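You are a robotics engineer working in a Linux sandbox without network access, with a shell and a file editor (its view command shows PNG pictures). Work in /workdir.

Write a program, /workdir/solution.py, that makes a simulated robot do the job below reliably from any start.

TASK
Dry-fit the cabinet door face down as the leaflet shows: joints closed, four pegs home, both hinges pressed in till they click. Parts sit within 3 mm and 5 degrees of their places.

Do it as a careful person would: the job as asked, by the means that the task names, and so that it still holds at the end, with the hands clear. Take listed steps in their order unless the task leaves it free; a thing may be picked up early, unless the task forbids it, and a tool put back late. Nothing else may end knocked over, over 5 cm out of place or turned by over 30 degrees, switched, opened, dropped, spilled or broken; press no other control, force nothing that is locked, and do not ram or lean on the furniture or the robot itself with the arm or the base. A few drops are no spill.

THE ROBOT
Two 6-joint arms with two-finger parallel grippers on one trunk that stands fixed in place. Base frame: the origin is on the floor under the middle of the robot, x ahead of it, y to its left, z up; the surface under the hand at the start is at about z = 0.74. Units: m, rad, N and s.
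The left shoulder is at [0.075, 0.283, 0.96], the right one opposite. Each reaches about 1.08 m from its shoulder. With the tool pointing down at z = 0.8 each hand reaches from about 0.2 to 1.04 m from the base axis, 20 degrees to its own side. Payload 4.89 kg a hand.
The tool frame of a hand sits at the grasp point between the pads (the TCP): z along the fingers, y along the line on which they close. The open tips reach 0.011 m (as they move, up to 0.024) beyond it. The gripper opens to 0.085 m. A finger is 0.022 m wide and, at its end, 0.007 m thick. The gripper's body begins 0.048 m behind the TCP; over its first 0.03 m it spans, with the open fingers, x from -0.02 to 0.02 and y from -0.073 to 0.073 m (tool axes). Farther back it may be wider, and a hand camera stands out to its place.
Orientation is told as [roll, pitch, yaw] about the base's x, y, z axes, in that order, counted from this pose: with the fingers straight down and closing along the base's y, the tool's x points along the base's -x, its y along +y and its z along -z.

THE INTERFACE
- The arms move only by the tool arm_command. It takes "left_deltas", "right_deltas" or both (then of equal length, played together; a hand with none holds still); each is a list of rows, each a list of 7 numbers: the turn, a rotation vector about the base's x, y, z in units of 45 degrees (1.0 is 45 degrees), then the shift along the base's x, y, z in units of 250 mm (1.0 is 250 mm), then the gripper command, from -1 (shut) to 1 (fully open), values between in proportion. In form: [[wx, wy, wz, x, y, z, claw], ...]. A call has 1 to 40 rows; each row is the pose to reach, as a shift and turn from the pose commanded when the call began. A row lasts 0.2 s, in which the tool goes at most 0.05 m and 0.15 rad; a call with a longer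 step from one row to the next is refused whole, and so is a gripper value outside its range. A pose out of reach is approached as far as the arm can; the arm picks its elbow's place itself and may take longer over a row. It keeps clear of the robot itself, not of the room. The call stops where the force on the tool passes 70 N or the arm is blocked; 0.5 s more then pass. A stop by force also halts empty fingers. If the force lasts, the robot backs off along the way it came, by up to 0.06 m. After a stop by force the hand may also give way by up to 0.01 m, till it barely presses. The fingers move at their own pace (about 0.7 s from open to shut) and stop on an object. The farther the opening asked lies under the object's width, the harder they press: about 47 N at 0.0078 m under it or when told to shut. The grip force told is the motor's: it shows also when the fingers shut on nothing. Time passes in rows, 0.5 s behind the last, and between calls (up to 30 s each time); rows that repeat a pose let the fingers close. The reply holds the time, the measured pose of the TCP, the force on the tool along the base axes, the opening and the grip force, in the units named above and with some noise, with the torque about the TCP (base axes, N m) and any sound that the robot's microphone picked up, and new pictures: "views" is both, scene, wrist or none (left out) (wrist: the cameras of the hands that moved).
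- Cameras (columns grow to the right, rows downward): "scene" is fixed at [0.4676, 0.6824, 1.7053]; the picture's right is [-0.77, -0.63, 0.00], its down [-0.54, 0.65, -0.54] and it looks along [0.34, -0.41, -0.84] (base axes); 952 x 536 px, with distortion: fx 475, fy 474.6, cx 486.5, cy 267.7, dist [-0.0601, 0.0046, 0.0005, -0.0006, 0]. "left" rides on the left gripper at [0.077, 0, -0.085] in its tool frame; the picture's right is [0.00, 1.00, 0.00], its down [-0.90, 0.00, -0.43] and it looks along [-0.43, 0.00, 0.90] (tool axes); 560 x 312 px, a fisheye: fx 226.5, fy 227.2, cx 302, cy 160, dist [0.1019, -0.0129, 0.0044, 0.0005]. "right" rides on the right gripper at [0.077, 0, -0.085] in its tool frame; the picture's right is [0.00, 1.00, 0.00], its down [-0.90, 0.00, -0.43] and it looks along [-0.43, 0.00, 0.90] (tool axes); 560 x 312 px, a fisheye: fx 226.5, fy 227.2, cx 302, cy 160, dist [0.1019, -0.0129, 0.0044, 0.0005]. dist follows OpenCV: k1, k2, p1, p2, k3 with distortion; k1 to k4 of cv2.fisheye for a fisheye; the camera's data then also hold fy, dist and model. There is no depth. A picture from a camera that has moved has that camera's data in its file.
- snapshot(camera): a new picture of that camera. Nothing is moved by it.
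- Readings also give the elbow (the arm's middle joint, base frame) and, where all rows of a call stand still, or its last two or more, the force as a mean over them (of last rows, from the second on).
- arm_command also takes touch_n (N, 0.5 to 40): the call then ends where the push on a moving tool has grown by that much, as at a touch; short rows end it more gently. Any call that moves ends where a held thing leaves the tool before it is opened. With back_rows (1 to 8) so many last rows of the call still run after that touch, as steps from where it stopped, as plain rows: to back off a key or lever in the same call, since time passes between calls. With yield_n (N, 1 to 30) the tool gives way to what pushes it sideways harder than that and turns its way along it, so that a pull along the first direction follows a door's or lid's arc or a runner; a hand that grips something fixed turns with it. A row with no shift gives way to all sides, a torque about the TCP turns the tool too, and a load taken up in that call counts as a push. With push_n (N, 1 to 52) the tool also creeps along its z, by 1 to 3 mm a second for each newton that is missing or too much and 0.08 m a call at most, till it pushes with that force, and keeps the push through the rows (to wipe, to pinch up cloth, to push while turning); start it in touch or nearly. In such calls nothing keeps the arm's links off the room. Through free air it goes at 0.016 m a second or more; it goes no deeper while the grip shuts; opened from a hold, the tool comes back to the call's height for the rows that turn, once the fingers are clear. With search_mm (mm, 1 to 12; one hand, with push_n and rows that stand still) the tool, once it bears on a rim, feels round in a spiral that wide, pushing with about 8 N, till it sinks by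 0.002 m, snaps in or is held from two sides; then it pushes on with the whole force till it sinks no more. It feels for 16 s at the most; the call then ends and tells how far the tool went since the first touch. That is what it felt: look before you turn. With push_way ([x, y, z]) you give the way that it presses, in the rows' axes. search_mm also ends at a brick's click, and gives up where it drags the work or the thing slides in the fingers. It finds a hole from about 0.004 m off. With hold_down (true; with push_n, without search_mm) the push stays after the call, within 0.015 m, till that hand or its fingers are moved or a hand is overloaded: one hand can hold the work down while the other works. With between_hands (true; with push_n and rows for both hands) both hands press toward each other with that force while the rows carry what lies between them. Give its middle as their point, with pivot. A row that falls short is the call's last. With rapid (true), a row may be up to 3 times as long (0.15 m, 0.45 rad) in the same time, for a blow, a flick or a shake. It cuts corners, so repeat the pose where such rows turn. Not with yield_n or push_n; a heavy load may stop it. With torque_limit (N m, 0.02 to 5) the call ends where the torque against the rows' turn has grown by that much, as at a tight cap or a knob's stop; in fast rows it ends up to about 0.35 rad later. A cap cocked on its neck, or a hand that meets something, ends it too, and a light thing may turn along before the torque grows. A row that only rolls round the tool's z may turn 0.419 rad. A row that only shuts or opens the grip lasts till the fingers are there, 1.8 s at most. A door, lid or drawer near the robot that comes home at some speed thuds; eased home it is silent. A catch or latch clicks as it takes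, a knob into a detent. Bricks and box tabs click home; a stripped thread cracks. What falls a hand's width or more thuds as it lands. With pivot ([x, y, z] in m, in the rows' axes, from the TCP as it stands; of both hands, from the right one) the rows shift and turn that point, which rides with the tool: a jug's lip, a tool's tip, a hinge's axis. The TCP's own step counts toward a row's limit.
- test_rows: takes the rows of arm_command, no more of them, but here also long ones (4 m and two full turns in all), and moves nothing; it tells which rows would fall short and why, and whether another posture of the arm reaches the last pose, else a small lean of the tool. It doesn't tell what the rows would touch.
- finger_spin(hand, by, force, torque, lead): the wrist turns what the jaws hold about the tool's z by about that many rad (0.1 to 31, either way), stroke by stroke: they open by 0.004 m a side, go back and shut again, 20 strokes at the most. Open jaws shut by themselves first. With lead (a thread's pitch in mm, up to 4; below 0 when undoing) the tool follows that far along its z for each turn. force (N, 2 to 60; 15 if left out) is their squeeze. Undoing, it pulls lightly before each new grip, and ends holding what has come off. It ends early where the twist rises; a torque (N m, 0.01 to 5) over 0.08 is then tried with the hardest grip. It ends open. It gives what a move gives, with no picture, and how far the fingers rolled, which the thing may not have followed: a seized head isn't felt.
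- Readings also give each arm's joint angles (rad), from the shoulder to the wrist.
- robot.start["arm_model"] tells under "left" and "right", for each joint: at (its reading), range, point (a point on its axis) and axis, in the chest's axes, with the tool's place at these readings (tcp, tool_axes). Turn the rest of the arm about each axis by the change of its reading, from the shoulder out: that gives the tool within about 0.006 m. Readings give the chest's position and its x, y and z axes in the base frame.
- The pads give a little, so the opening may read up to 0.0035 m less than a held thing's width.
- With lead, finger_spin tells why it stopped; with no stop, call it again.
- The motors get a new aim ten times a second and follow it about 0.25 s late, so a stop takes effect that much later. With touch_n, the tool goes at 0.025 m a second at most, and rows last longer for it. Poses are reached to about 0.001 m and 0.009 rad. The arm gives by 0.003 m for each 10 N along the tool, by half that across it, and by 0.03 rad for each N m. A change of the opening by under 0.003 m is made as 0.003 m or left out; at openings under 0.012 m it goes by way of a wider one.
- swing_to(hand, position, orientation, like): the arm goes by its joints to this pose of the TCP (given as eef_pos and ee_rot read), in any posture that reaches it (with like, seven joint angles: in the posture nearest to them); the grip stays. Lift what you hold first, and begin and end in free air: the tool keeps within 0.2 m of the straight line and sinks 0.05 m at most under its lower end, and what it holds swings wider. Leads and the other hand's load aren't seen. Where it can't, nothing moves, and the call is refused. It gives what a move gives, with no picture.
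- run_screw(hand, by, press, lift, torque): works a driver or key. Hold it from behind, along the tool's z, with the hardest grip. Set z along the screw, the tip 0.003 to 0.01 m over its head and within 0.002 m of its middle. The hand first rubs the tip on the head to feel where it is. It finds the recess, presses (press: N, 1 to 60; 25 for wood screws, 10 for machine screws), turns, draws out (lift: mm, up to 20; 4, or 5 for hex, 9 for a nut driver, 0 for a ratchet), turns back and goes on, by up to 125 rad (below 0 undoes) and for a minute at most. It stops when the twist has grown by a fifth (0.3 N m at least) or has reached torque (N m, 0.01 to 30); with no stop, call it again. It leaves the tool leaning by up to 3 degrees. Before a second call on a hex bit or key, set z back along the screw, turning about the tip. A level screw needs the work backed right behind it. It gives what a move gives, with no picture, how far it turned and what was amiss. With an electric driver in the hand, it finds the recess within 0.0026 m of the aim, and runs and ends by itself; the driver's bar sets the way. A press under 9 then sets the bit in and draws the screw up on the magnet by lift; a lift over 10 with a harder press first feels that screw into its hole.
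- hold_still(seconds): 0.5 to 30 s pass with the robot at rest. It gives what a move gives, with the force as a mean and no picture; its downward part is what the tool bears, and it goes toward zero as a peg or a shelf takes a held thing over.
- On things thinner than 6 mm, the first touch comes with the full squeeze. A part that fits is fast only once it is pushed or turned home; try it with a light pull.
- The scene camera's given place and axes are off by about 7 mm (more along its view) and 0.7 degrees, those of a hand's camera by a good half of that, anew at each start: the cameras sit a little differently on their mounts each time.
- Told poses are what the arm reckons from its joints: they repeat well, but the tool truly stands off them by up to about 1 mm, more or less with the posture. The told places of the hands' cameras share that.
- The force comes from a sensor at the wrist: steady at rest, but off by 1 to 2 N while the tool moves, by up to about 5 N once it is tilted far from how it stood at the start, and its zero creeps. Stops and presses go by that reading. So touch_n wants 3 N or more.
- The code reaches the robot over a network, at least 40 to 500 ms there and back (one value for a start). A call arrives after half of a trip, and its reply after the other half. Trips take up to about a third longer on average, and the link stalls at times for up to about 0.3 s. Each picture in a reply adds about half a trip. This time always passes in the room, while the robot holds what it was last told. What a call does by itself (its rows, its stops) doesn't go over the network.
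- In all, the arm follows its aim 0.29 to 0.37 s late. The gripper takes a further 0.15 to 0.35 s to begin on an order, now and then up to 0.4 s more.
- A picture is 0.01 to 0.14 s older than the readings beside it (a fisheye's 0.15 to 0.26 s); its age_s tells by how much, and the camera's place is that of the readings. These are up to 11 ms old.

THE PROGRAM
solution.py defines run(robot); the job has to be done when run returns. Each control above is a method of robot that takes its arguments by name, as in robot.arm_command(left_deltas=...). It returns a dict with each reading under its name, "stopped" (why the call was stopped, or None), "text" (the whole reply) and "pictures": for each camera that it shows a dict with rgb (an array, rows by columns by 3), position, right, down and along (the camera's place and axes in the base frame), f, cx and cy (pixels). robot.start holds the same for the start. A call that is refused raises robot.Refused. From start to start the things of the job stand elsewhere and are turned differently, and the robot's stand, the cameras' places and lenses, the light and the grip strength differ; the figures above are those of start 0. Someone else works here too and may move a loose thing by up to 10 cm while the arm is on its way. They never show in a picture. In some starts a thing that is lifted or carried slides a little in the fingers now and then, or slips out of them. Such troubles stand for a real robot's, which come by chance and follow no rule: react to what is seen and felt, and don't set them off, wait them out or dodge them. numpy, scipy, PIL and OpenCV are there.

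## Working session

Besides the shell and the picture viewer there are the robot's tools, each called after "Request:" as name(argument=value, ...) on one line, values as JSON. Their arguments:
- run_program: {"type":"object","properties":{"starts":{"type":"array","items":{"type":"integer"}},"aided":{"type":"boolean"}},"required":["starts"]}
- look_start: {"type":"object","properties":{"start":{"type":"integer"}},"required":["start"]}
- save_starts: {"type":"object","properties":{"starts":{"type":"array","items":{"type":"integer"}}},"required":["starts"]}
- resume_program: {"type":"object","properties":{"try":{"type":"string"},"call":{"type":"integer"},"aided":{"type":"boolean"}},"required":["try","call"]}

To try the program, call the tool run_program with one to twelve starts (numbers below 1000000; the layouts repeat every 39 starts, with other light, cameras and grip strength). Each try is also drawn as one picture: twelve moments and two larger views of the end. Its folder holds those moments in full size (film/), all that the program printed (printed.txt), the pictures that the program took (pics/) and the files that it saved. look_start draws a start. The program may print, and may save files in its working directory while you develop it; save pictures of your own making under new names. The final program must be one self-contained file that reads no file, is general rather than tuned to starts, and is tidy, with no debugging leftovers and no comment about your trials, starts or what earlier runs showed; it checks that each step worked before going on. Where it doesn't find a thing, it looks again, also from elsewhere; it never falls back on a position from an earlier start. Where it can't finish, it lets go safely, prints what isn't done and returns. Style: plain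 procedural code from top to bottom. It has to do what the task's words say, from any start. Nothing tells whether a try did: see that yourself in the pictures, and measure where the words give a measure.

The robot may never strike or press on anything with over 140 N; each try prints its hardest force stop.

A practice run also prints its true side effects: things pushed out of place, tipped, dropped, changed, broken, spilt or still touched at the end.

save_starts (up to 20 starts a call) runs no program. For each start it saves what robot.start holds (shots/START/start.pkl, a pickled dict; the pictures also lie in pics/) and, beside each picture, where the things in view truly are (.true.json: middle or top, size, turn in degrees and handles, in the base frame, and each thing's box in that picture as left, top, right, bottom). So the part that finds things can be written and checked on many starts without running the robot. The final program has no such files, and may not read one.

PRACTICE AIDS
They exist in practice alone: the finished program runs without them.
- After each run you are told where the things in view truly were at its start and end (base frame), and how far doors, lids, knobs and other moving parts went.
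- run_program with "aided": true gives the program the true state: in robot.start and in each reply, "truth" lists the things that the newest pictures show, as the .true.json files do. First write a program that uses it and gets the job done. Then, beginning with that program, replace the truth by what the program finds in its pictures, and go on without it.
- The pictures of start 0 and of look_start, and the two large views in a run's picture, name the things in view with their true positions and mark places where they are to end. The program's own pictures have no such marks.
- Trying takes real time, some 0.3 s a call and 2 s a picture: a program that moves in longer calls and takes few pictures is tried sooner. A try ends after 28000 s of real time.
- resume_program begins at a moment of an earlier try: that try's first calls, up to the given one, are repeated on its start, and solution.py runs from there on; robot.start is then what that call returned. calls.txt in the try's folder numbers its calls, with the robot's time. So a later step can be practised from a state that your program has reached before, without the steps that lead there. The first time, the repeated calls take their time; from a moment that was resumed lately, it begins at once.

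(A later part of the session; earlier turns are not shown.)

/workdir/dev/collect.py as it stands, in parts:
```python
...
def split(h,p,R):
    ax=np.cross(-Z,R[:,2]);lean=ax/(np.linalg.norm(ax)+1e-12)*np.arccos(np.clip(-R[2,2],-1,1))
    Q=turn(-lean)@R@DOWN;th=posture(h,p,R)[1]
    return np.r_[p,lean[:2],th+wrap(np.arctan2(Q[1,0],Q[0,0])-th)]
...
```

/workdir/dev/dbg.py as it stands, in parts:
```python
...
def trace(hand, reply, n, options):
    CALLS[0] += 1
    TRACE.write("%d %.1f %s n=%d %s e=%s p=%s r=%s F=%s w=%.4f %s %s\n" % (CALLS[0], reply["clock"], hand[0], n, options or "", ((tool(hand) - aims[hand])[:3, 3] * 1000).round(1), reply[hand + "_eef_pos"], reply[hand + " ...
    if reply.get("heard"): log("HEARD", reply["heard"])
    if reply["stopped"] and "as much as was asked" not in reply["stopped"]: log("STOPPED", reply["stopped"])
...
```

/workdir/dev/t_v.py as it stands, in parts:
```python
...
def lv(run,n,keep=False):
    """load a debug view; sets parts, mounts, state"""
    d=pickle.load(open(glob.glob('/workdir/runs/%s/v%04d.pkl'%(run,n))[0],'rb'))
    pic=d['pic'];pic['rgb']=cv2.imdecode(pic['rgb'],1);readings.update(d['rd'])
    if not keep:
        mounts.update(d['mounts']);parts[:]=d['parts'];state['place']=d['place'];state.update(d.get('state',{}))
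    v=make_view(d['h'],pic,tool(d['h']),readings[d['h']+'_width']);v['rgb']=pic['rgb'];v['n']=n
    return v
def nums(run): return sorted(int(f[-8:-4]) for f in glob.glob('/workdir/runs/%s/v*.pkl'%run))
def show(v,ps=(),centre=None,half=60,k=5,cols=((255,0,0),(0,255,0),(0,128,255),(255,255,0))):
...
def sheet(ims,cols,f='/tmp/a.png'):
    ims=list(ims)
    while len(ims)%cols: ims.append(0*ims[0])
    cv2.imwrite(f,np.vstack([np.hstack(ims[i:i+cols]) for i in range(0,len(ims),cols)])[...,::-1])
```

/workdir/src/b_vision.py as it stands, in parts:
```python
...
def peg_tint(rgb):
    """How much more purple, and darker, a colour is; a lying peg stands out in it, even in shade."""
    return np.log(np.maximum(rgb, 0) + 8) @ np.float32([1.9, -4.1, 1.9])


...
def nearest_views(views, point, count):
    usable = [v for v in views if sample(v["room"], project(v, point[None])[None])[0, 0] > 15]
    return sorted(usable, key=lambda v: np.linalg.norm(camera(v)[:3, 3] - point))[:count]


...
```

View /tmp/a.png

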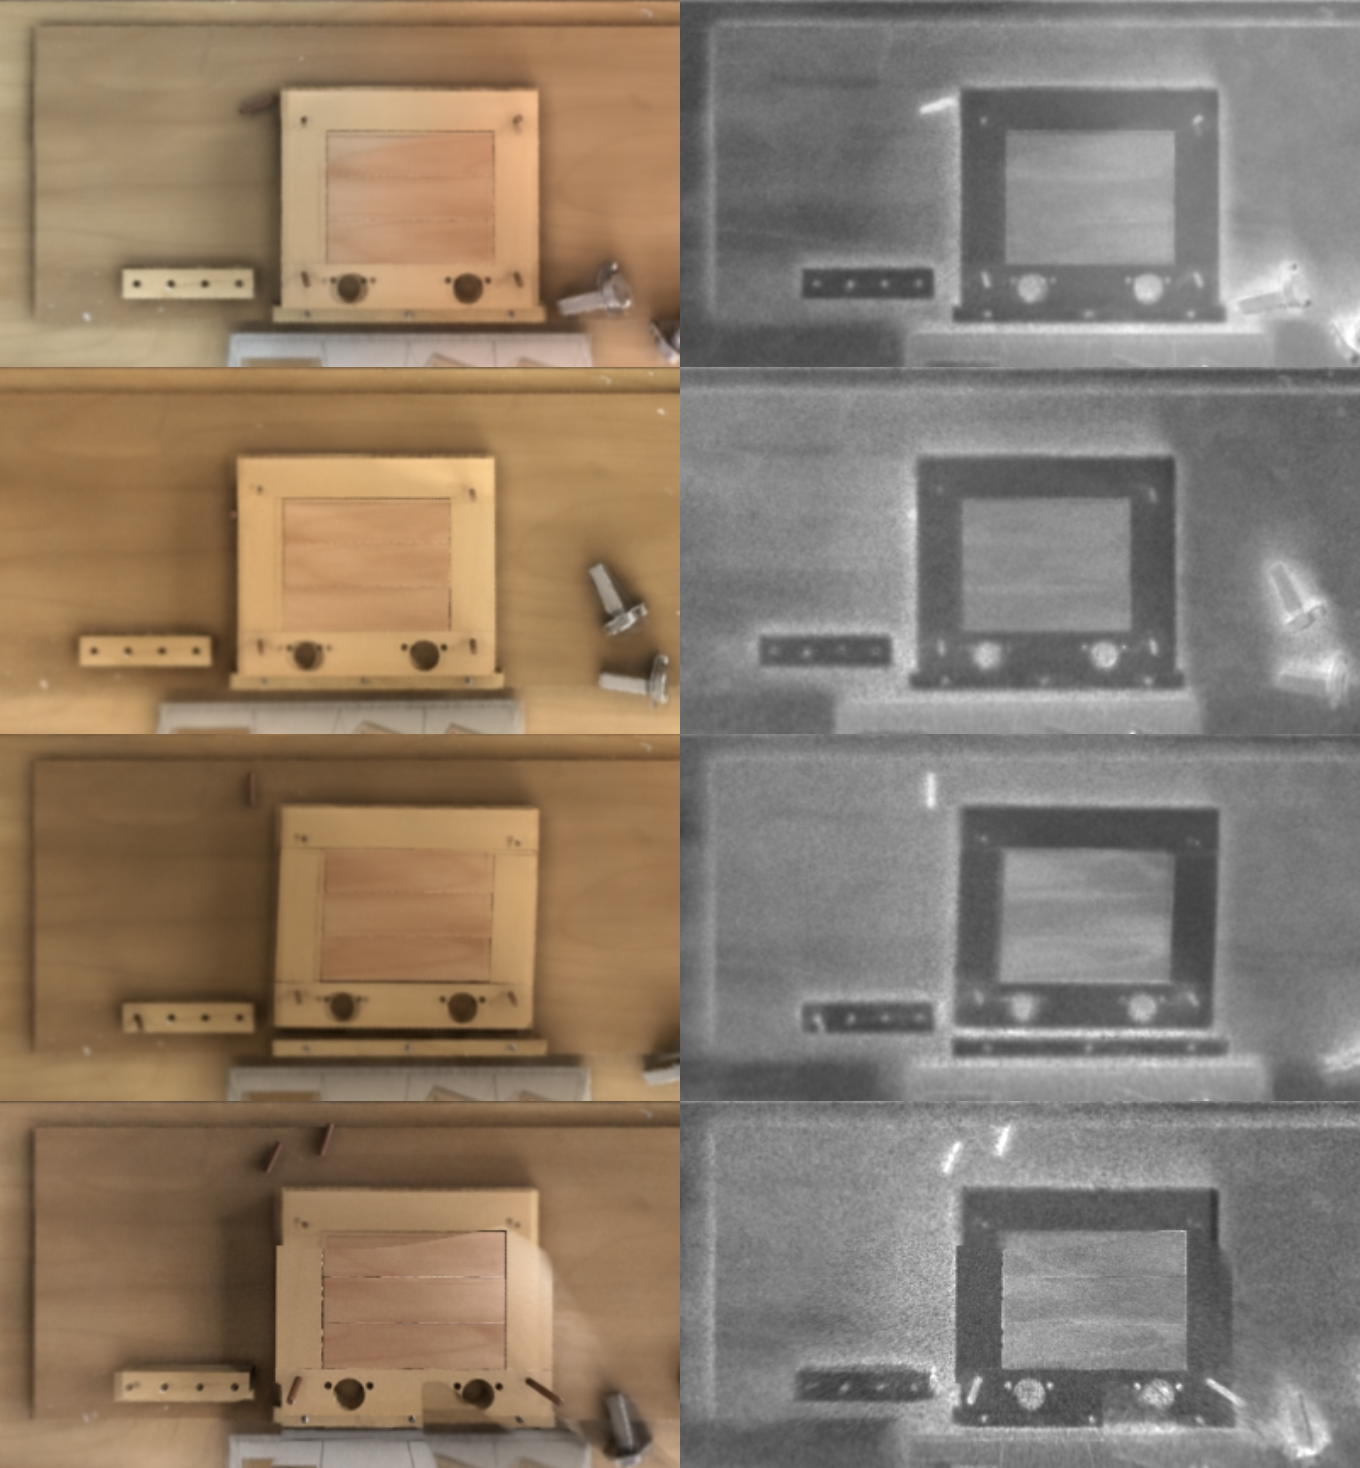

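```bash
cd /workdir; python3 - <<'E'
import glob,re
for f in sorted(glob.glob('runs/01[124]*/trace.txt')):
    L=open(f).read().splitlines();last=None;tg=None
    for i,l in enumerate(L):
        if '] take ' in l: last=l;tg=None
        if l[0]!='#':
            m=re.match(r'(\d+) ([\d.]+) .*p=(\[.*?\]).*w=([\d.]+)',l)
            if 'touch_n\': 7' in l: tg=float(m[2])
            if 'left the tool' in l:
                print(f[5:-10],'INJ ' if 'injected' in l else 'REAL',last.split()[4],'call',m[1],'dt %.0f'%(float(m[2])-(tg or 0)),m[3],re.search(r'n=\d+',l)[0],re.search(r'row \d+',l)[0] if 'row' in l else '', '->',last.split('->')[1][:22],last.split()[-1])
E
```

```text
011_start42 REAL rail call 59 dt 10 [0.7567, 0.0047, 0.7996] n=6 row 6 ->  [0.757 0.004 0.774] [ True
011_start42 REAL rail call 173 dt 7 [0.7562, 0.2523, 0.8224] n=14 row 12 ->  [0.757 0.254 0.774] [ True
011_start42 REAL peg call 498 dt 5 [0.824, -0.0238, 0.8435] n=15 row 5 ->  [0.882 0.256 0.804] [ True
011_start43 REAL rail call 280 dt 11 [0.7565, 0.3547, 0.8009] n=9 row 9 ->  [0.757 0.355 0.774] [ True
011_start47 REAL rail call 126 dt 7 [0.7423, -0.025, 0.8242] n=20 row 10 ->  [0.757 0.255 0.774] [ True
011_start47 REAL peg call 514 dt 6 [0.7811, 0.0952, 0.8423] n=13 row 8 ->  [0.709 0.254 0.803] [ True
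012_start85 REAL plank call 276 dt 1 [0.6953, 0.1293, 0.7851] n=1 row 1 ->  [0.66  0.129 0.772] [ True
012_start85 REAL hinge call 526 dt 8 [0.6497, 0.5193, 0.8099] n=21 row 19 ->  [0.65 0.52 0.78] [0.  False
012_start85 REAL hinge call 626 dt 5 [0.6442, 0.4121, 0.8275] n=18 row 3 ->  [0.603 0.605 0.783] [ False
012_start93 REAL rail call 56 dt 4 [0.6888, -0.0398, 0.8043] n=3 row 3 ->  [0.756 0.055 0.774] [ True
012_start93 REAL plank call 139 dt 4 [0.7846, 0.3586, 0.8023] n=3 row 3 ->  [0.719 0.451 0.772] [ True
012_start93 REAL peg call 451 dt 6 [0.8334, 0.0321, 0.838] n=13 row 5 ->  [0.707 0.302 0.804] [ True
012_start93 REAL hinge call 618 dt 6 [0.7628, 0.5066, 0.8072] n=13 row 6 ->  [0.649 0.417 0.78 ] [ False
014_start100 INJ  hinge call 144 dt 7 [0.9016, 0.4146, 0.8063] n=9  ->  [0.901 0.415 0.78 ] [ True
014_start100 REAL plain call 331 dt 6 [0.8874, -0.1942, 0.8497] n=18 row 5 ->  [0.65  0.129 0.774] [ True
014_start100 INJ  hinge call 571 dt 7 [0.6455, 0.4211, 0.8172] n=19  ->  [0.644 0.364 0.792] [ False
014_start100 INJ  hinge call 635 dt 9 [0.9002, 0.0581, 0.8373] n=22  ->  [0.901 0.06  0.802] [ True
014_start101 INJ  rail call 62 dt 8 [0.7568, 0.0052, 0.7986] n=14  ->  [0.757 0.005 0.774] [ True
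014_start101 INJ  plank call 133 dt 8 [0.698, 0.4929, 0.8027] n=19  ->  [0.686 0.69  0.763] [ True
014_start101 REAL peg call 555 dt 6 [0.7084, 0.0027, 0.8362] n=10 row 10 ->  [0.708 0.003 0.803] [ True
014_start101 INJ  peg call 605 dt 7 [0.6825, -0.0599, 0.8317] n=19  ->  [ 0.692 -0.006  0.796 True
014_start101 REAL hinge call 945 dt 9 [0.8076, 0.225, 0.8358] n=23 row 23 ->  [0.901 0.2   0.802] [ True
014_start102 INJ  hinge call 92 dt 7 [0.6494, 0.67, 0.8104] n=19  ->  [0.65  0.67  0.771] [ True
014_start102 INJ  plank call 212 dt 8 [0.6604, 0.1797, 0.7958] n=16  ->  [0.66  0.179 0.772] [ True
014_start102 INJ  hinge call 523 dt 10 [0.9017, 0.1092, 0.8364] n=5  ->  [0.902 0.109 0.802] [ True
014_start102 INJ  hinge call 666 dt 9 [0.7705, 0.3227, 0.8372] n=23  ->  [0.903 0.249 0.802] [ True
014_start102 INJ  hinge call 732 dt 7 [0.7933, 0.3393, 0.8574] n=20  ->  [0.894 0.249 0.802] [ True
014_start103 INJ  plank call 111 dt 7 [0.7262, 0.3301, 0.8215] n=20  ->  [0.836 0.606 0.763] [ True
014_start103 REAL plank call 162 dt 3 [0.7187, 0.3111, 0.8031] n=3 row 3 ->  [0.836 0.606 0.763] [ True
014_start103 REAL plank call 201 dt 6 [0.7319, 0.5528, 0.8024] n=14 row 8 ->  [0.819 0.606 0.763] [ True
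014_start103 INJ  peg call 747 dt 9 [0.7258, -0.0613, 0.8383] n=8  ->  [ 0.711 -0.046  0.801 True
014_start104 INJ  rail call 63 dt 8 [0.7575, -0.0459, 0.7986] n=15  ->  [ 0.757 -0.046  0.774 True
014_start104 INJ  hinge call 135 dt 5 [0.8279, 0.2472, 0.8099] n=14  ->  [0.903 0.314 0.78 ] [ True
014_start104 INJ  peg call 461 dt 7 [0.887, 0.2041, 0.8367] n=12  ->  [0.886 0.206 0.801] [ True
014_start104 INJ  peg call 528 dt 8 [0.8697, 0.2987, 0.8047] n=19  ->  [0.87  0.3   0.774] [ True
014_start104 INJ  peg call 1408 dt 5 [0.8856, 0.2996, 0.8002] n=4  ->  [0.886 0.3   0.774] [ True
014_start104 INJ  peg call 1468 dt 5 [0.8874, 0.3004, 0.7988] n=4  ->  [0.886 0.3   0.774] [ True
014_start104 REAL peg call 2899 dt 8 [0.8873, 0.3011, 0.7804] n=9 row 9 ->  [0.886 0.3   0.774] [ True
014_start104 REAL peg call 4205 dt 2 [0.8712, 0.3182, 0.7802] n=2 row 2 ->  [0.87  0.317 0.774] [ True
014_start104 REAL peg call 4267 dt 5 [0.8702, 0.3177, 0.7983] n=4 row 4 ->  [0.87  0.317 0.774] [ True
014_start104 REAL peg call 4447 dt 5 [0.8535, 0.3168, 0.8045] n=19 row 7 ->  [0.853 0.317 0.774] [ True
014_start104 REAL peg call 6507 dt 3 [0.8687, 0.3172, 0.8037] n=3 row 3 ->  [0.87  0.317 0.774] [ True
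014_start105 INJ  rail call 58 dt 9 [0.7571, 0.006, 0.7995] n=20  ->  [0.757 0.005 0.774] [ True
014_start105 INJ  plank call 259 dt 8 [0.6603, 0.1297, 0.7969] n=15  ->  [0.66  0.13  0.772] [ True
014_start105 INJ  hinge call 556 dt 7 [0.6154, 0.6048, 0.7964] n=11  ->  [0.615 0.605 0.771] [ False
014_start106 INJ  rail call 140 dt 9 [0.7335, 0.1049, 0.804] n=19  ->  [0.757 0.256 0.774] [ True
014_start106 INJ  plank call 286 dt 7 [0.6079, 0.4708, 0.7965] n=20  ->  [0.66  0.13  0.772] [ True
014_start106 INJ  peg call 451 dt 3 [0.8965, -0.1113, 0.8299] n=3  ->  [ 0.618 -0.025  0.8   False
014_start106 INJ  peg call 521 dt 15 [0.8879, 0.2549, 0.8218] n=1  ->  [0.887 0.254 0.801] [ True
014_start106 INJ  peg call 927 dt 4 [0.9001, -0.1897, 0.828] n=3  ->  [ 0.619 -0.108  0.798 False
014_start106 INJ  peg call 1652 dt 12 [0.8828, -0.116, 0.8516] n=8  ->  [ 0.864 -0.002  0.803 True
014_start107 REAL peg call 308 dt 5 [0.883, 0.0577, 0.8378] n=6 row 5 ->  [0.883 0.058 0.804] [ True
014_start107 INJ  hinge call 532 dt 7 [0.6363, 0.5003, 0.816] n=18  ->  [0.628 0.499 0.792] [ False
014_start108 INJ  rail call 56 dt 4 [0.7366, 0.1139, 0.804] n=3  ->  [0.757 0.105 0.774] [ True
014_start108 INJ  plank call 125 dt 10 [0.6855, 0.7222, 0.7885] n=21  ->  [0.686 0.722 0.763] [ True
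014_start108 INJ  hinge call 527 dt 4 [0.9145, 0.5557, 0.8103] n=3  ->  [0.65  0.503 0.78 ] [ False
014_start108 INJ  hinge call 648 dt 10 [0.6219, 0.5432, 0.8172] n=8  ->  [0.621 0.543 0.792] [ False
014_start109 REAL hinge call 93 dt 5 [0.5603, 0.297, 0.8109] n=21 row 5 ->  [0.622 0.624 0.771] [ True
014_start109 INJ  plain call 348 dt 7 [0.6498, 0.1312, 0.7981] n=13  ->  [0.651 0.13  0.774] [ True
014_start109 INJ  plain call 438 dt 6 [0.651, 0.1297, 0.7998] n=6  ->  [0.651 0.13  0.774] [ True
014_start109 INJ  peg call 579 dt 7 [0.8864, 0.0029, 0.8376] n=12  ->  [0.885 0.003 0.803] [ True
014_start109 REAL peg call 679 dt 4 [0.8978, -0.0713, 0.8302] n=3 row 3 ->  [0.885 0.003 0.803] [ True
014_start109 INJ  peg call 806 dt 7 [0.6174, 0.0101, 0.8256] n=11  ->  [0.618 0.01  0.8  ] [ False
014_start109 INJ  peg call 981 dt 26 [0.696, -0.0118, 0.8177] n=1  ->  [ 0.696 -0.011  0.796 True
014_start110 INJ  rail call 140 dt 5 [0.7276, -0.1697, 0.8071] n=3  ->  [0.763 0.255 0.777] [ True
014_start110 INJ  plank call 288 dt 8 [0.5894, 0.1297, 0.7978] n=20  ->  [0.66  0.13  0.772] [ True
014_start111 INJ  peg call 410 dt 6 [0.8867, 0.2539, 0.8366] n=12  ->  [0.888 0.254 0.801] [ True
014_start111 INJ  peg call 454 dt 6 [0.6167, -0.0252, 0.8253] n=10  ->  [ 0.617 -0.025  0.8   False
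014_start111 INJ  peg call 525 dt 7 [0.6521, 0.032, 0.8281] n=20  ->  [0.619 0.062 0.798] [ False
014_start111 INJ  peg call 601 dt 4 [0.6129, 0.0547, 0.8306] n=20  ->  [0.693 0.266 0.796] [ True
```

```bash
cd /workdir; cat > /tmp/v1.py <<'E'
exec(open('/workdir/dev/t_v.py').read())
ims=[]
for run,p,lo,hi in (('014_start103',[0.742,-0.079,0.769],748,776),('014_start103',[0.887,-0.044,0.78],748,776),('014_start101',[0.9,-0.15,0.77],0,25)):
    vs=[lv(run,n) for n in nums(run) if lo<=n<=hi]
    near=nearest_views(vs,np.array(p),6)
    ims+=[show(v,centre=p,half=30,k=4) for v in near]
    ims+=[0*ims[0]]*(6-len(near))
    for v in near:
        t=peg_tint(cv2.GaussianBlur(v['image'],(0,0),0.6));t-=np.median(t)
        v['rgb']=np.dstack([np.clip(100+t*300,0,255).astype(np.uint8)]*3)
    ims+=[show(v,centre=p,half=30,k=4) for v in near]
    ims+=[0*ims[0]]*(6-len(near))
sheet(ims,6)
E
python3 /tmp/v1.py
```

```text
(no output)
```

View /tmp/a.png

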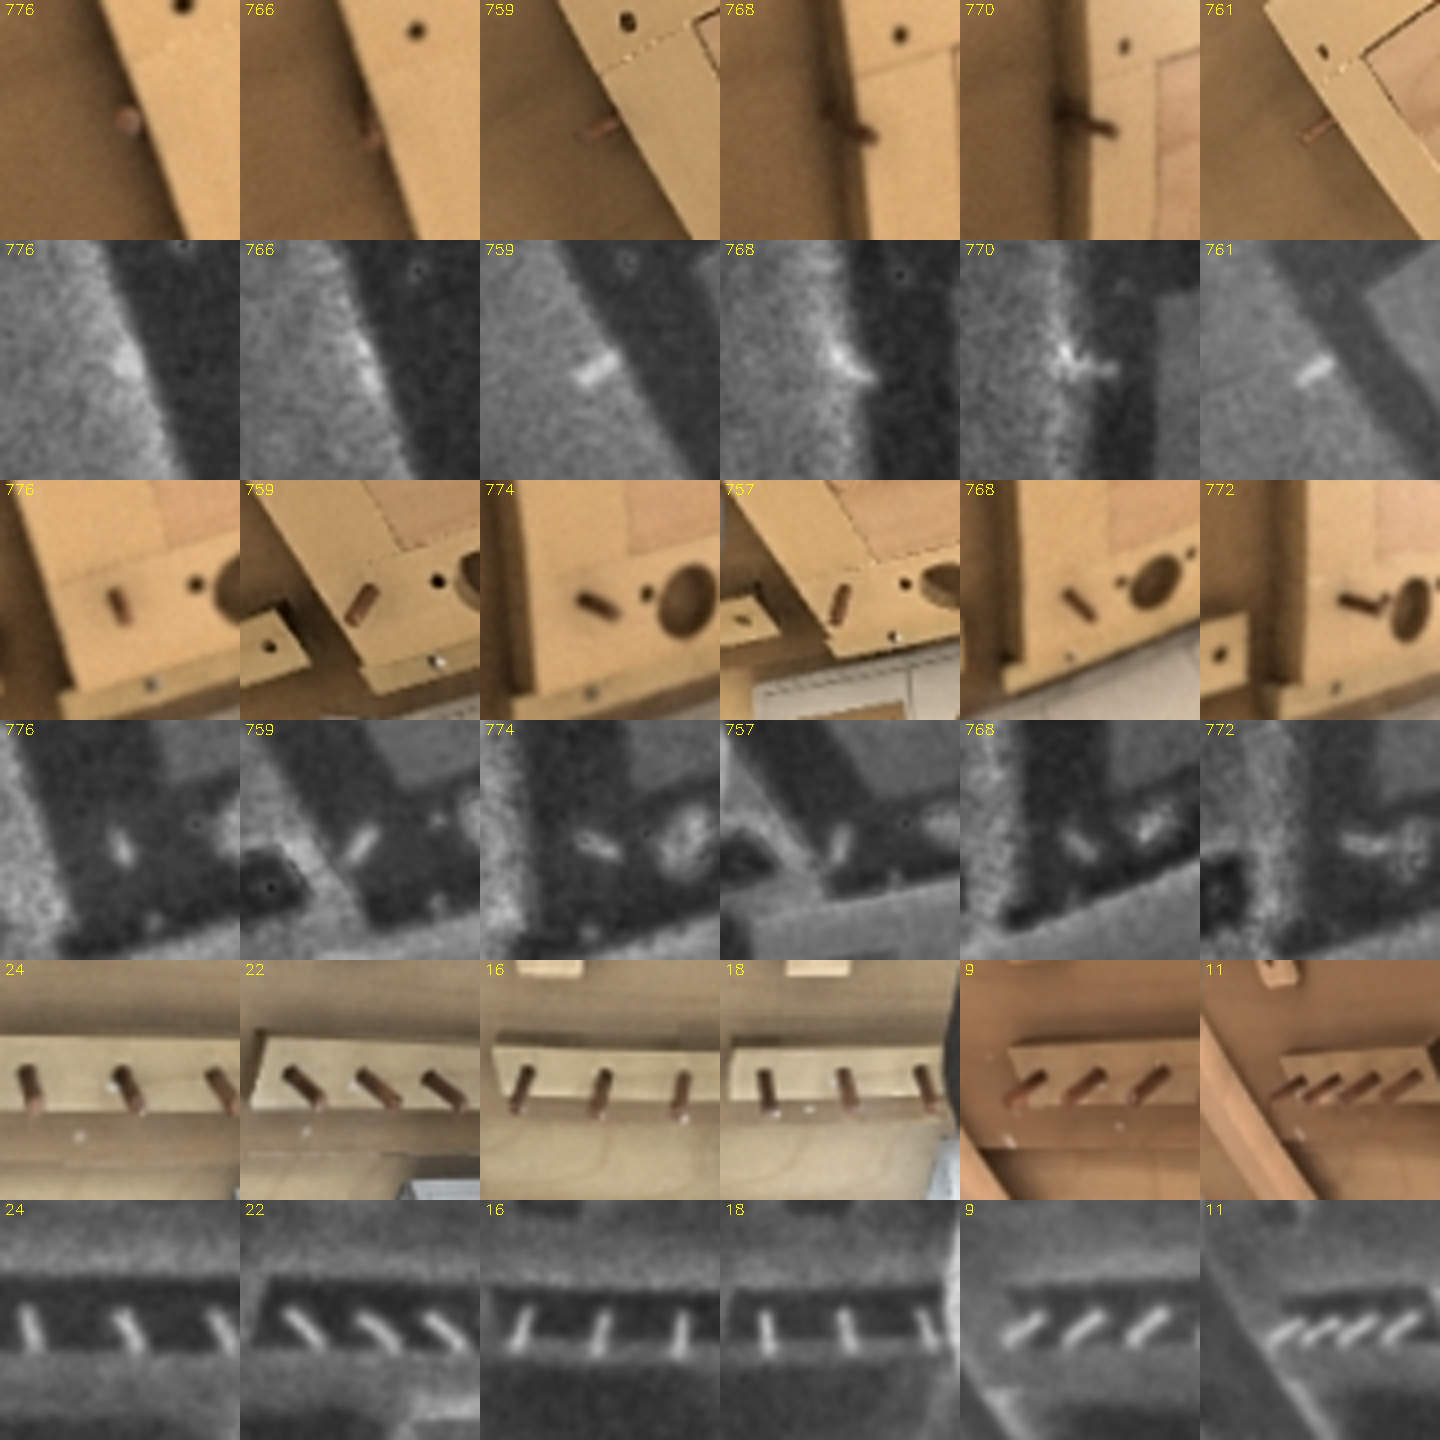

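```bash
cd /workdir; cat > /tmp/v1.py <<'E'
exec(open('/workdir/dev/t_v.py').read())
ims=[]
for run,p,lo,hi in (('014_start100',[0.958,0.029,0.769],636,720),('014_start101',[0.798,0.237,0.778],946,1000),('014_start109',[0.885,0.638,0.752],1500,1560),('014_start111',[0.729,0.254,0.772],640,663)):
    vs=[lv(run,n) for n in nums(run) if lo<=n<=hi]
    near=nearest_views(vs,np.array(p),12)[::2]
    ims+=[show(v,centre=p,half=60,k=2) for v in near]
    ims+=[0*ims[0]]*(6-len(near))
sheet(ims,6)
E
python3 /tmp/v1.py; grep "^##" runs/014_start100/trace.txt | awk -F'[][ ]' '$3>620 && $3<760' | grep -v remeasure | cut -c1-200;  grep "^##" runs/014_start101/trace.txt | awk -F'[][ ]' '$3>940 && $3<1000' | cut -c1-200; grep "^##" runs/014_start111/trace.txt | awk -F'[][ ]' '$3>600' | grep -v remeasure| cut -c1-200
```

```text
## [624 1404s] take hinge [0.6526 0.35   0.788 ] yaw 120.0 lean 0.0 left cost 0.8 tool [0.653 0.349 0.795] [  0. -25. 120.] -> [0.901 0.06  0.802] [  0. -25.  -0.] True
## [630 1415s] confirm hinge 0.91 hinge [0.6533 0.3499 0.788 ] yaw 119.9 lean 0.0 moved [ 0.7 -0.1 -0. ] -0.09deg
## [634 1424s] INJECT hinge 18 21
## [635 1429s] STOPPED injected: the held thing left the tool
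## [635 1429s] TROUBLE a part slipped out of the left hand
## [662 1473s] candidates hinge [(0.98), (0.47), (0.45), (0.41), (0.4), (0.4), (0.34)]
## [662 1473s] found hinge [0.8979 0.4079 0.761 ] yaw 59.9 lean 104.0
## [688 1530s] candidates hinge [(0.98), (0.68), (0.48), (0.44), (0.42), (0.39), (0.37)]
## [688 1530s] found hinge [0.8979 0.4079 0.761 ] yaw 59.9 lean 104.0
## [688 1530s] found hinge [0.8798 0.3794 0.761 ] yaw -125.0 lean 104.0
## [694 1556s] door off [[[0.0, 0.4], [1.0, -0.3]], [[0.2, 0.8], [0.2, 0.8]]]
## [694 1556s] ==== step hinge cpu 372
## [694 1556s] take hinge [0.8979 0.4079 0.761 ] yaw 59.9 lean 104.0 left cost 6.0 tool [0.894 0.401 0.776] [  -0.   52. -120.] -> [0.622 0.511 0.792] [ -0. -52. -30.] False
## [701 1579s] confirm hinge 0.93 hinge [0.8983 0.4077 0.761 ] yaw 60.4 lean 104.0 moved [ 0.5 -0.2  0. ] 0.47deg
## [705 1588s] awkward travel left [0.8943 0.4006 0.806 ] [0.6218 0.5109 0.817 ] 2.06
## [714 1608s] take hinge [0.6359 0.5027 0.788 ] yaw 150.0 lean 0.0 left cost 0.9 tool [0.637 0.502 0.795] [  0. -25. 150.] -> [0.901 0.06  0.802] [  0. -25.  -0.] True
## [721 1622s] confirm hinge 0.91 hinge [0.637  0.5031 0.788 ] yaw 149.7 lean 0.0 moved [ 1.1  0.3 -0. ] -0.32deg
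## [728 1637s] in hand hinge 0.58 38 [ 0. -0. -0.]
## [729 1639s] entered hinge 0 0 -20.8 F [ 1.5 -0.6 -0.5]
## [730 1640s] press [0.9007 0.059  0.8301] F [ 0.6 -0.3  0.3] 
## [731 1642s] press [0.9007 0.0589 0.827 ] F [-0.8  0.1  3.1] 
## [732 1643s] press [0.9003 0.0589 0.8239] F [-1.8 -0.6  5.2] 
## [733 1645s] press [0.9002 0.0591 0.8206] F [-0.6 -0.2  1.8] 
## [734 1646s] press [0.9006 0.0588 0.8161] F [ 0.4 -0.4  0.3] 
## [735 1648s] press [0.9006 0.0589 0.8108] F [ 1.2 -0.4 -0.4] 
## [736 1650s] press [0.9006 0.0588 0.8057] F [ 1.2 -0.4 -0.5] 
## [737 1651s] press [0.9008 0.0587 0.8036] F [1.1 0.4 5.1] 
## [738 1653s] press [0.9007 0.0586 0.8035] F [-0.9  1.1 13.3] 
## [739 1654s] HEARD snap
## [739 1654s] press [0.9006 0.0588 0.8024] F [-2.9  1.2 20.8] snap
## [739 1654s] hinge at [-0.2  0.1  0.4] -0.12deg True
## [743 1659s] ==== step hinge cpu 381
## [743 1659s] take hinge [0.8798 0.3794 0.761 ] yaw -125.0 lean 104.0 left cost 5.2 tool [0.882 0.382 0.78 ] [  -0.    0. -125.] -> [0.617 0.637 0.771] [ 0.  0. 30.] False
## [749 1675s] confirm hinge 0.02 hinge [0.8868 0.385  0.761 ] yaw -118.6 lean 104.0 moved [7.  5.7 0. ] 6.41deg
## [749 1675s] TROUBLE a hinge is not where it was
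## [945 2050s] STOPPED stopped in row 23 (left hand): the held thing left the tool; the commanded pose is now the measured one
## [945 2050s] TROUBLE a part slipped out of the left hand
## [973 2092s] candidates hinge [(0.82), (0.61), (0.57), (0.42), (0.28), (0.24), (0.23)]
## [973 2092s] found hinge [0.9034 0.0274 0.7961] yaw -3.4 lean 0.6
## [979 2113s] remeasure hinge stile 0.39 195 moved [ 0.6  0.4 -0. ] -0.29deg
## [979 2113s] remeasure hinge stile 0.39 195 moved [0.6 0.3 0. ] 0.21deg
## [979 2113s] remeasure hinge stile 0.39 195 moved [ 0.6  0.3 -0. ] -0.27deg
## [979 2113s] TROUBLE the hinge stile is not where it was
## [601 1202s] STOPPED injected: the held thing left the tool
## [601 1202s] TROUBLE a part slipped out of the left hand
## [628 1240s] candidates hinge [(0.99), (0.96), (0.69), (0.52), (0.45), (0.43), (0.33)]
## [628 1240s] found hinge [0.9515 0.3817 0.7572] yaw 12.9 lean 99.8
## [628 1240s] found hinge [0.9024 0.4877 0.761 ] yaw 120.2 lean 104.0
## [628 1240s] candidates peg [(0.74), (0.68), (0.62), (0.61), (0.59), (0.58), (0.58)]
## [628 1240s] found peg [0.6144 0.0294 0.753 ] yaw 162.0 lean 90.0
## [628 1240s] found peg [ 0.6345 -0.0321  0.753 ] yaw 154.9 lean 90.0
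## [634 1271s] door off [[[-0.5, 1.3], [1.7, -0.5]], [[-0.8, -0.3], [-0.8, -0.3]]]
## [634 1271s] ==== step peg cpu 259
## [639 1285s] take peg [0.6144 0.0294 0.753 ] yaw -18.0 lean 90.0 left cost 7.5 tool [0.591 0.037 0.775] [  0. -45. -18.] -> [0.692 0.265 0.796] [  0.  45. 150.] True
## [645 1293s] confirm peg 0.7 peg [0.6174 0.0281 0.753 ] yaw -19.8 lean 90.0 moved [ 3.  -1.2 -0. ] -1.86deg
## [652 1307s] in hand peg 0.5 7 [-0.1  0.  -0.1]
## [653 1309s] line up [0.2 0.  0.3] [ 0. -0.  0.]
## [654 1312s] entered peg 0 0 2.8 F [0.1 2.1 1.1]
## [655 1314s] press [0.6921 0.2658 0.8089] F [-0.7  2.1  9.7] 
## [656 1315s] press [0.6922 0.2659 0.8087] F [-0.4  2.  13.7] 
## [656 1315s] peg at [-0.1  0.3 12.9] -0.21deg False
## [660 1318s] ==== step peg cpu 263
```

View /tmp/a.png

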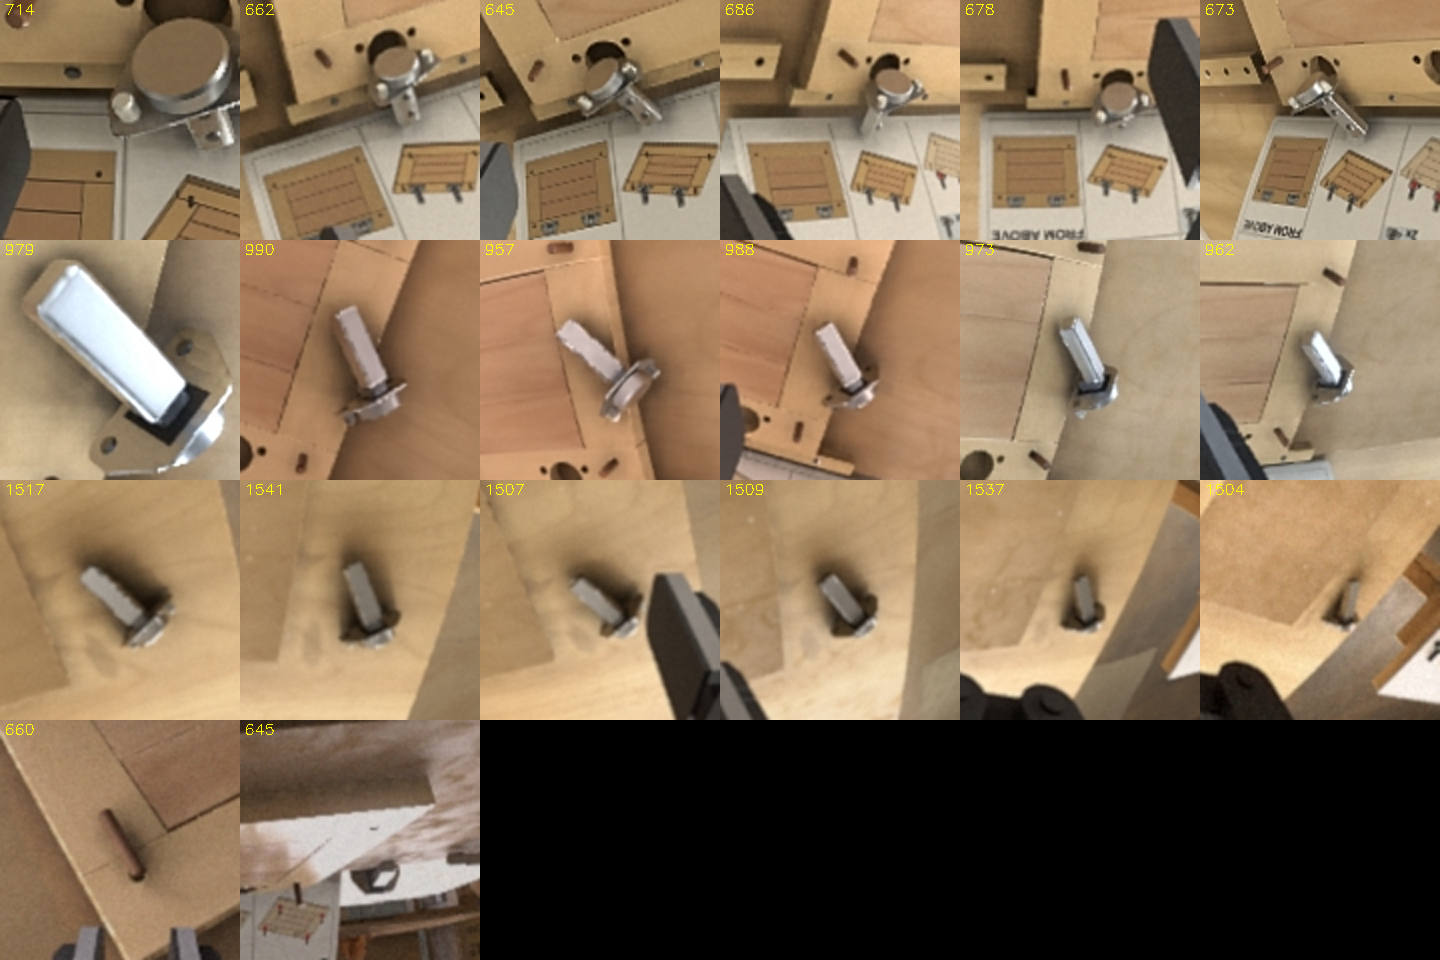

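```bash
cd /workdir; grep -h "peg at\|hinge at" runs/01[24]*/trace.txt | sed 's/.*] \(peg\|hinge\) at/\1/' | awk '{printf "%s | ", $0} NR%4==0{print ""}' | cut -c1-200; echo; grep "in hand peg" runs/01[24]*/trace.txt | awk '{ if ($8+0>0.5) print }' | sed 's/runs.//;s/.trace.txt:##//' | awk '{printf "%s | ", $0} NR%3==0{print ""}' | sed 's/in hand peg//g' | cut -c1-220
```

```text
peg [0.4 0.7 0. ] -0.09deg True | peg [-0.  -0.2 -0.3] -0.00deg True | peg [ 0.4  0.2 -0.4] 0.02deg True | peg [ 0.3 -0.1 -0.1] 0.00deg True | 
hinge [-0.2  0.2  0. ] -0.15deg True | hinge [-0.5  0.1 -1.1] -0.22deg True | peg [ 0.1 -0.  -0.2] 0.13deg True | peg [ 0.7 -0.4 -0.7] 0.03deg True | 
peg [ 0.1  0.7 -0.6] 0.03deg True | peg [ 0.3 -0.1 -0.1] -0.19deg True | hinge [-0.1  0.1  0.2] -0.23deg True | hinge [-0.4 -0.2 -0.6] 0.07deg True | 
peg [ 0.1 -0.2 -0.4] 0.03deg True | peg [-0.1 -0.3 -0.1] 0.39deg True | peg [ 0.1 -0.1 -0.2] 0.02deg True | peg [ 0.2  0.  -0.2] 0.32deg True | 
hinge [-1.2 -0.2 -0.1] 0.01deg True | hinge [-0.8  0.   2.8] -0.15deg True | peg [ 0.6 -0.  -0.1] 0.17deg True | peg [0.2 0.3 0.1] -0.07deg True | 
peg [ 0.2  0.6 -0.3] -0.23deg True | peg [0.1 1.  0. ] -0.11deg True | hinge [ 0.  -0.4 -0.2] -0.03deg True | hinge [-0.  -0.6  0.3] 0.02deg True | 
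peg [ 0.   0.1 -0. ] -0.18deg True | peg [ 0.6  0.2 -0.5] -0.22deg True | peg [ 0.3  0.3 -0.4] 0.07deg True | peg [ 0.3  0.6 -0.3] 0.08deg True | 
hinge [-0.2  0.1  0.4] -0.12deg True | peg [-0.3 -0.1  0.1] 0.35deg True | peg [ 0.1  0.4 -0. ] -0.05deg True | peg [ 0.6  0.5 -0.2] 0.06deg True | 
peg [ 0.  -0.  -0.9] -0.08deg True | hinge [-0.4 -0.1  0.5] -0.15deg True | peg [ 0.4 -0.4 -0. ] -0.02deg True | peg [ 0.1  0.1 -0.4] -0.16deg True | 
peg [ 0.2  0.9 -0.1] -0.31deg True | peg [-0.1  0.7 -0.3] 0.12deg True | hinge [-0.2 -0.   0.2] 0.03deg True | hinge [ 1.  -0.3 -1.2] 0.27deg True | 
peg [ 0.2  0.6 -0.2] 0.33deg True | peg [ 0.2 -0.6  0. ] -0.15deg True | peg [ 0.4 -0.1  0.2] 0.10deg True | peg [ 0.2 -0.2 -0.1] -0.05deg True | 
peg [-0.8  0.2  0.2] 0.03deg True | peg [-0.2 -0.3 -0.6] 0.08deg True | peg [-0.9 -0.  -1.7] 0.11deg True | hinge [ 0.1 -0.   2.9] 0.03deg True | 
hinge [-0.1 -0.2  0.4] 0.19deg True | peg [ 0.2  0.2 -0. ] -0.11deg True | peg [-0.8  0.2 -0.1] -0.19deg True | peg [ 0.1  0.1 -0.3] 0.21deg True | 
peg [0.3 0.1 0.1] 0.14deg True | hinge [ 0.1 -0.  -0.2] -0.09deg True | hinge [ 0.2 -0.1 -0.1] -0.07deg True | peg [ 0.1  0.6 -0.2] -0.08deg True | 
peg [0.  0.  0.2] -0.14deg True | peg [ 0.1  0.3 -0. ] -0.24deg True | peg [ 0.   0.8 -0.4] -0.04deg True | peg [-0.2  0.1  0. ] 0.06deg True | 
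hinge [-0.1 -0.1 -0.2] 0.07deg True | hinge [0.3 0.1 0.3] -0.30deg True | peg [ 0.5 -0.1 -0. ] 0.16deg True | peg [ 0.5 -0.3 -0.2] -0.11deg True | 
peg [ 0.8  0.3 -0.2] 0.16deg True | peg [ 0.2  0.6 -0.1] 0.15deg True | hinge [-0.4 -0.  -0.2] -0.25deg True | hinge [ 0.3 -0.1  0.4] -0.15deg True | 
peg [-0.3 -0.6 -0. ] 0.07deg True | peg [-0.1  0.7 -0. ] 0.29deg True | peg [-0.3  0.1 -0.1] 0.14deg True | peg [-0.7 -0.1 -0.4] -0.03deg True | 
peg [0.1 0.7 0.2] -0.12deg True | peg [-0.1  0.3 12.9] -0.21deg False | 

012_start85 [413 944s]  0.89 8 [-0.7 -0.4  0.1] | 012_start85 [442 999s]  0.92 11 [-0.8  0.2  0.3] | 012_start85 [471 1055s]  0.91 10 [-0.8  0.1  0.1] | 
012_start85 [501 1105s]  0.89 8 [-0.9 -0.   0.2] | 012_start92 [312 711s]  0.92 12 [-0.9 -0.5  0.3] | 012_start92 [342 764s]  0.92 12 [-1.7 -0.   0.6] | 
012_start92 [372 822s]  0.92 11 [-2.2 -0.2  0.8] | 012_start92 [401 872s]  0.89 8 [-1.2  0.1  0.2] | 012_start93 [394 972s]  0.92 12 [-1.   0.1  0.4] | 
012_start93 [421 1024s]  0.92 12 [-1.2 -0.3  0.4] | 012_start93 [501 1193s]  0.92 12 [-1.  -0.4  0.4] | 012_start93 [534 1262s]  0.82 10 [-0.   0.9  0. ] | 
012_start98 [391 752s]  0.92 12 [-0.8 -0.6  0.3] | 012_start98 [419 792s]  0.92 12 [-0.8 -0.1  0.3] | 012_start98 [451 841s]  0.92 12 [-1.2 -0.4  0.4] | 
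012_start98 [481 880s]  0.91 10 [-0.9  0.   0.2] | 014_start100 [420 997s]  0.89 8 [-0.9 -0.3  0.2] | 014_start100 [467 1082s]  0.86 6 [-0.9 -0.1  0. ] | 
014_start100 [498 1141s]  0.9 9 [-1.2  0.1  0.2] | 014_start100 [528 1191s]  0.9 9 [-1.3  0.2  0.2] | 014_start101 [464 1060s]  0.89 8 [-1.1 -0.4  0.2] | 
014_start101 [495 1112s]  0.92 11 [-1.  -0.2  0.4] | 014_start101 [526 1167s]  0.89 8 [-1.   0.1  0.2] | 014_start101 [831 1808s]  0.91 10 [ 0. -0. -0.] | 
014_start102 [380 839s]  0.92 12 [-1.1 -0.4  0.4] | 014_start102 [410 887s]  0.92 12 [-1.5 -0.3  0.6] | 014_start102 [439 940s]  0.91 10 [-2.4  0.2  0.9] | 
014_start102 [469 987s]  0.89 8 [-1.9  0.2  0.3] | 014_start102 [476 997s]  0.78 8 [ 0.2 -0.  -0. ] | 014_start103 [641 1278s]  0.9 9 [-1.  -0.4  0.2] | 
014_start103 [687 1348s]  0.86 6 [ 0.  0. -0.] | 014_start103 [717 1394s]  0.9 9 [-1.1 -0.4  0.2] | 014_start104 [416 844s]  0.91 10 [-0.8 -0.2  0.1] | 
014_start104 [6675 10686s]  0.86 6 [-0.1 -0.2 -0. ] | 014_start104 [6762 10851s]  0.91 10 [-0.8 -0.2  0.1] | 014_start104 [6848 11020s]  0.86 6 [ 0.2 -0.6  0.2] | 
014_start104 [6854 11029s]  0.57 6 [-0.1 -0.7 -0.1] | 014_start105 [432 955s]  0.89 8 [-0.9  0.2  0.2] | 014_start105 [460 1006s]  0.92 12 [-1.5 -0.3  0.5] | 
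014_start105 [469 1018s]  0.83 12 [ 0.7 -0.2 -0.3] | 014_start105 [500 1072s]  0.89 8 [-1.1  0.   0.2] | 014_start105 [529 1116s]  0.89 8 [-0.9  0.2  0.2] | 
014_start106 [426 1038s]  0.9 9 [-0.8  0.   0.1] | 014_start106 [517 1230s]  0.86 6 [-0.3 -0.   0. ] | 014_start106 [586 1384s]  0.84 6 [-0.5 -0.   0. ] | 
014_start106 [595 1398s]  0.83 11 [ 5.4  0.4 -0. ] | 014_start107 [398 848s]  0.86 6 [-6.7 -0.6  1.2] | 014_start107 [429 898s]  0.85 12 [-1.1 -0.3  0.4] | 
014_start107 [461 954s]  0.92 12 [-2.3  0.3  0.8] | 014_start107 [492 1001s]  0.91 10 [-1.5  0.2  0.3] | 014_start108 [414 874s]  0.9 9 [-0.7 -0.1  0.1] | 
014_start108 [444 919s]  0.85 12 [-1.2 -0.3  0.4] | 014_start108 [473 962s]  0.92 12 [-1.4 -0.3  0.5] | 014_start108 [503 1011s]  0.89 8 [-0.9 -0.3  0.1] | 
014_start109 [781 1832s]  0.89 8 [-0.5 -0.1  0.1] | 014_start109 [909 2111s]  0.86 6 [-0.5 -0.3  0. ] | 014_start109 [940 2166s]  0.89 8 [-1.  -0.1  0.2] | 
014_start109 [970 2217s]  0.75 3 [-1.2 -0.3 -1.2] | 014_start109 [979 2229s]  0.67 2 [-1.1 -0.  -1.2] | 014_start111 [364 734s]  0.89 8 [-1.2 -0.2  0.2] | 
014_start111 [576 1164s]  0.91 10 [-0.   0.8 -0. ] | 014_start111 [652 1307s]  0.5 7 [-0.1  0.  -0.1] | 
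```

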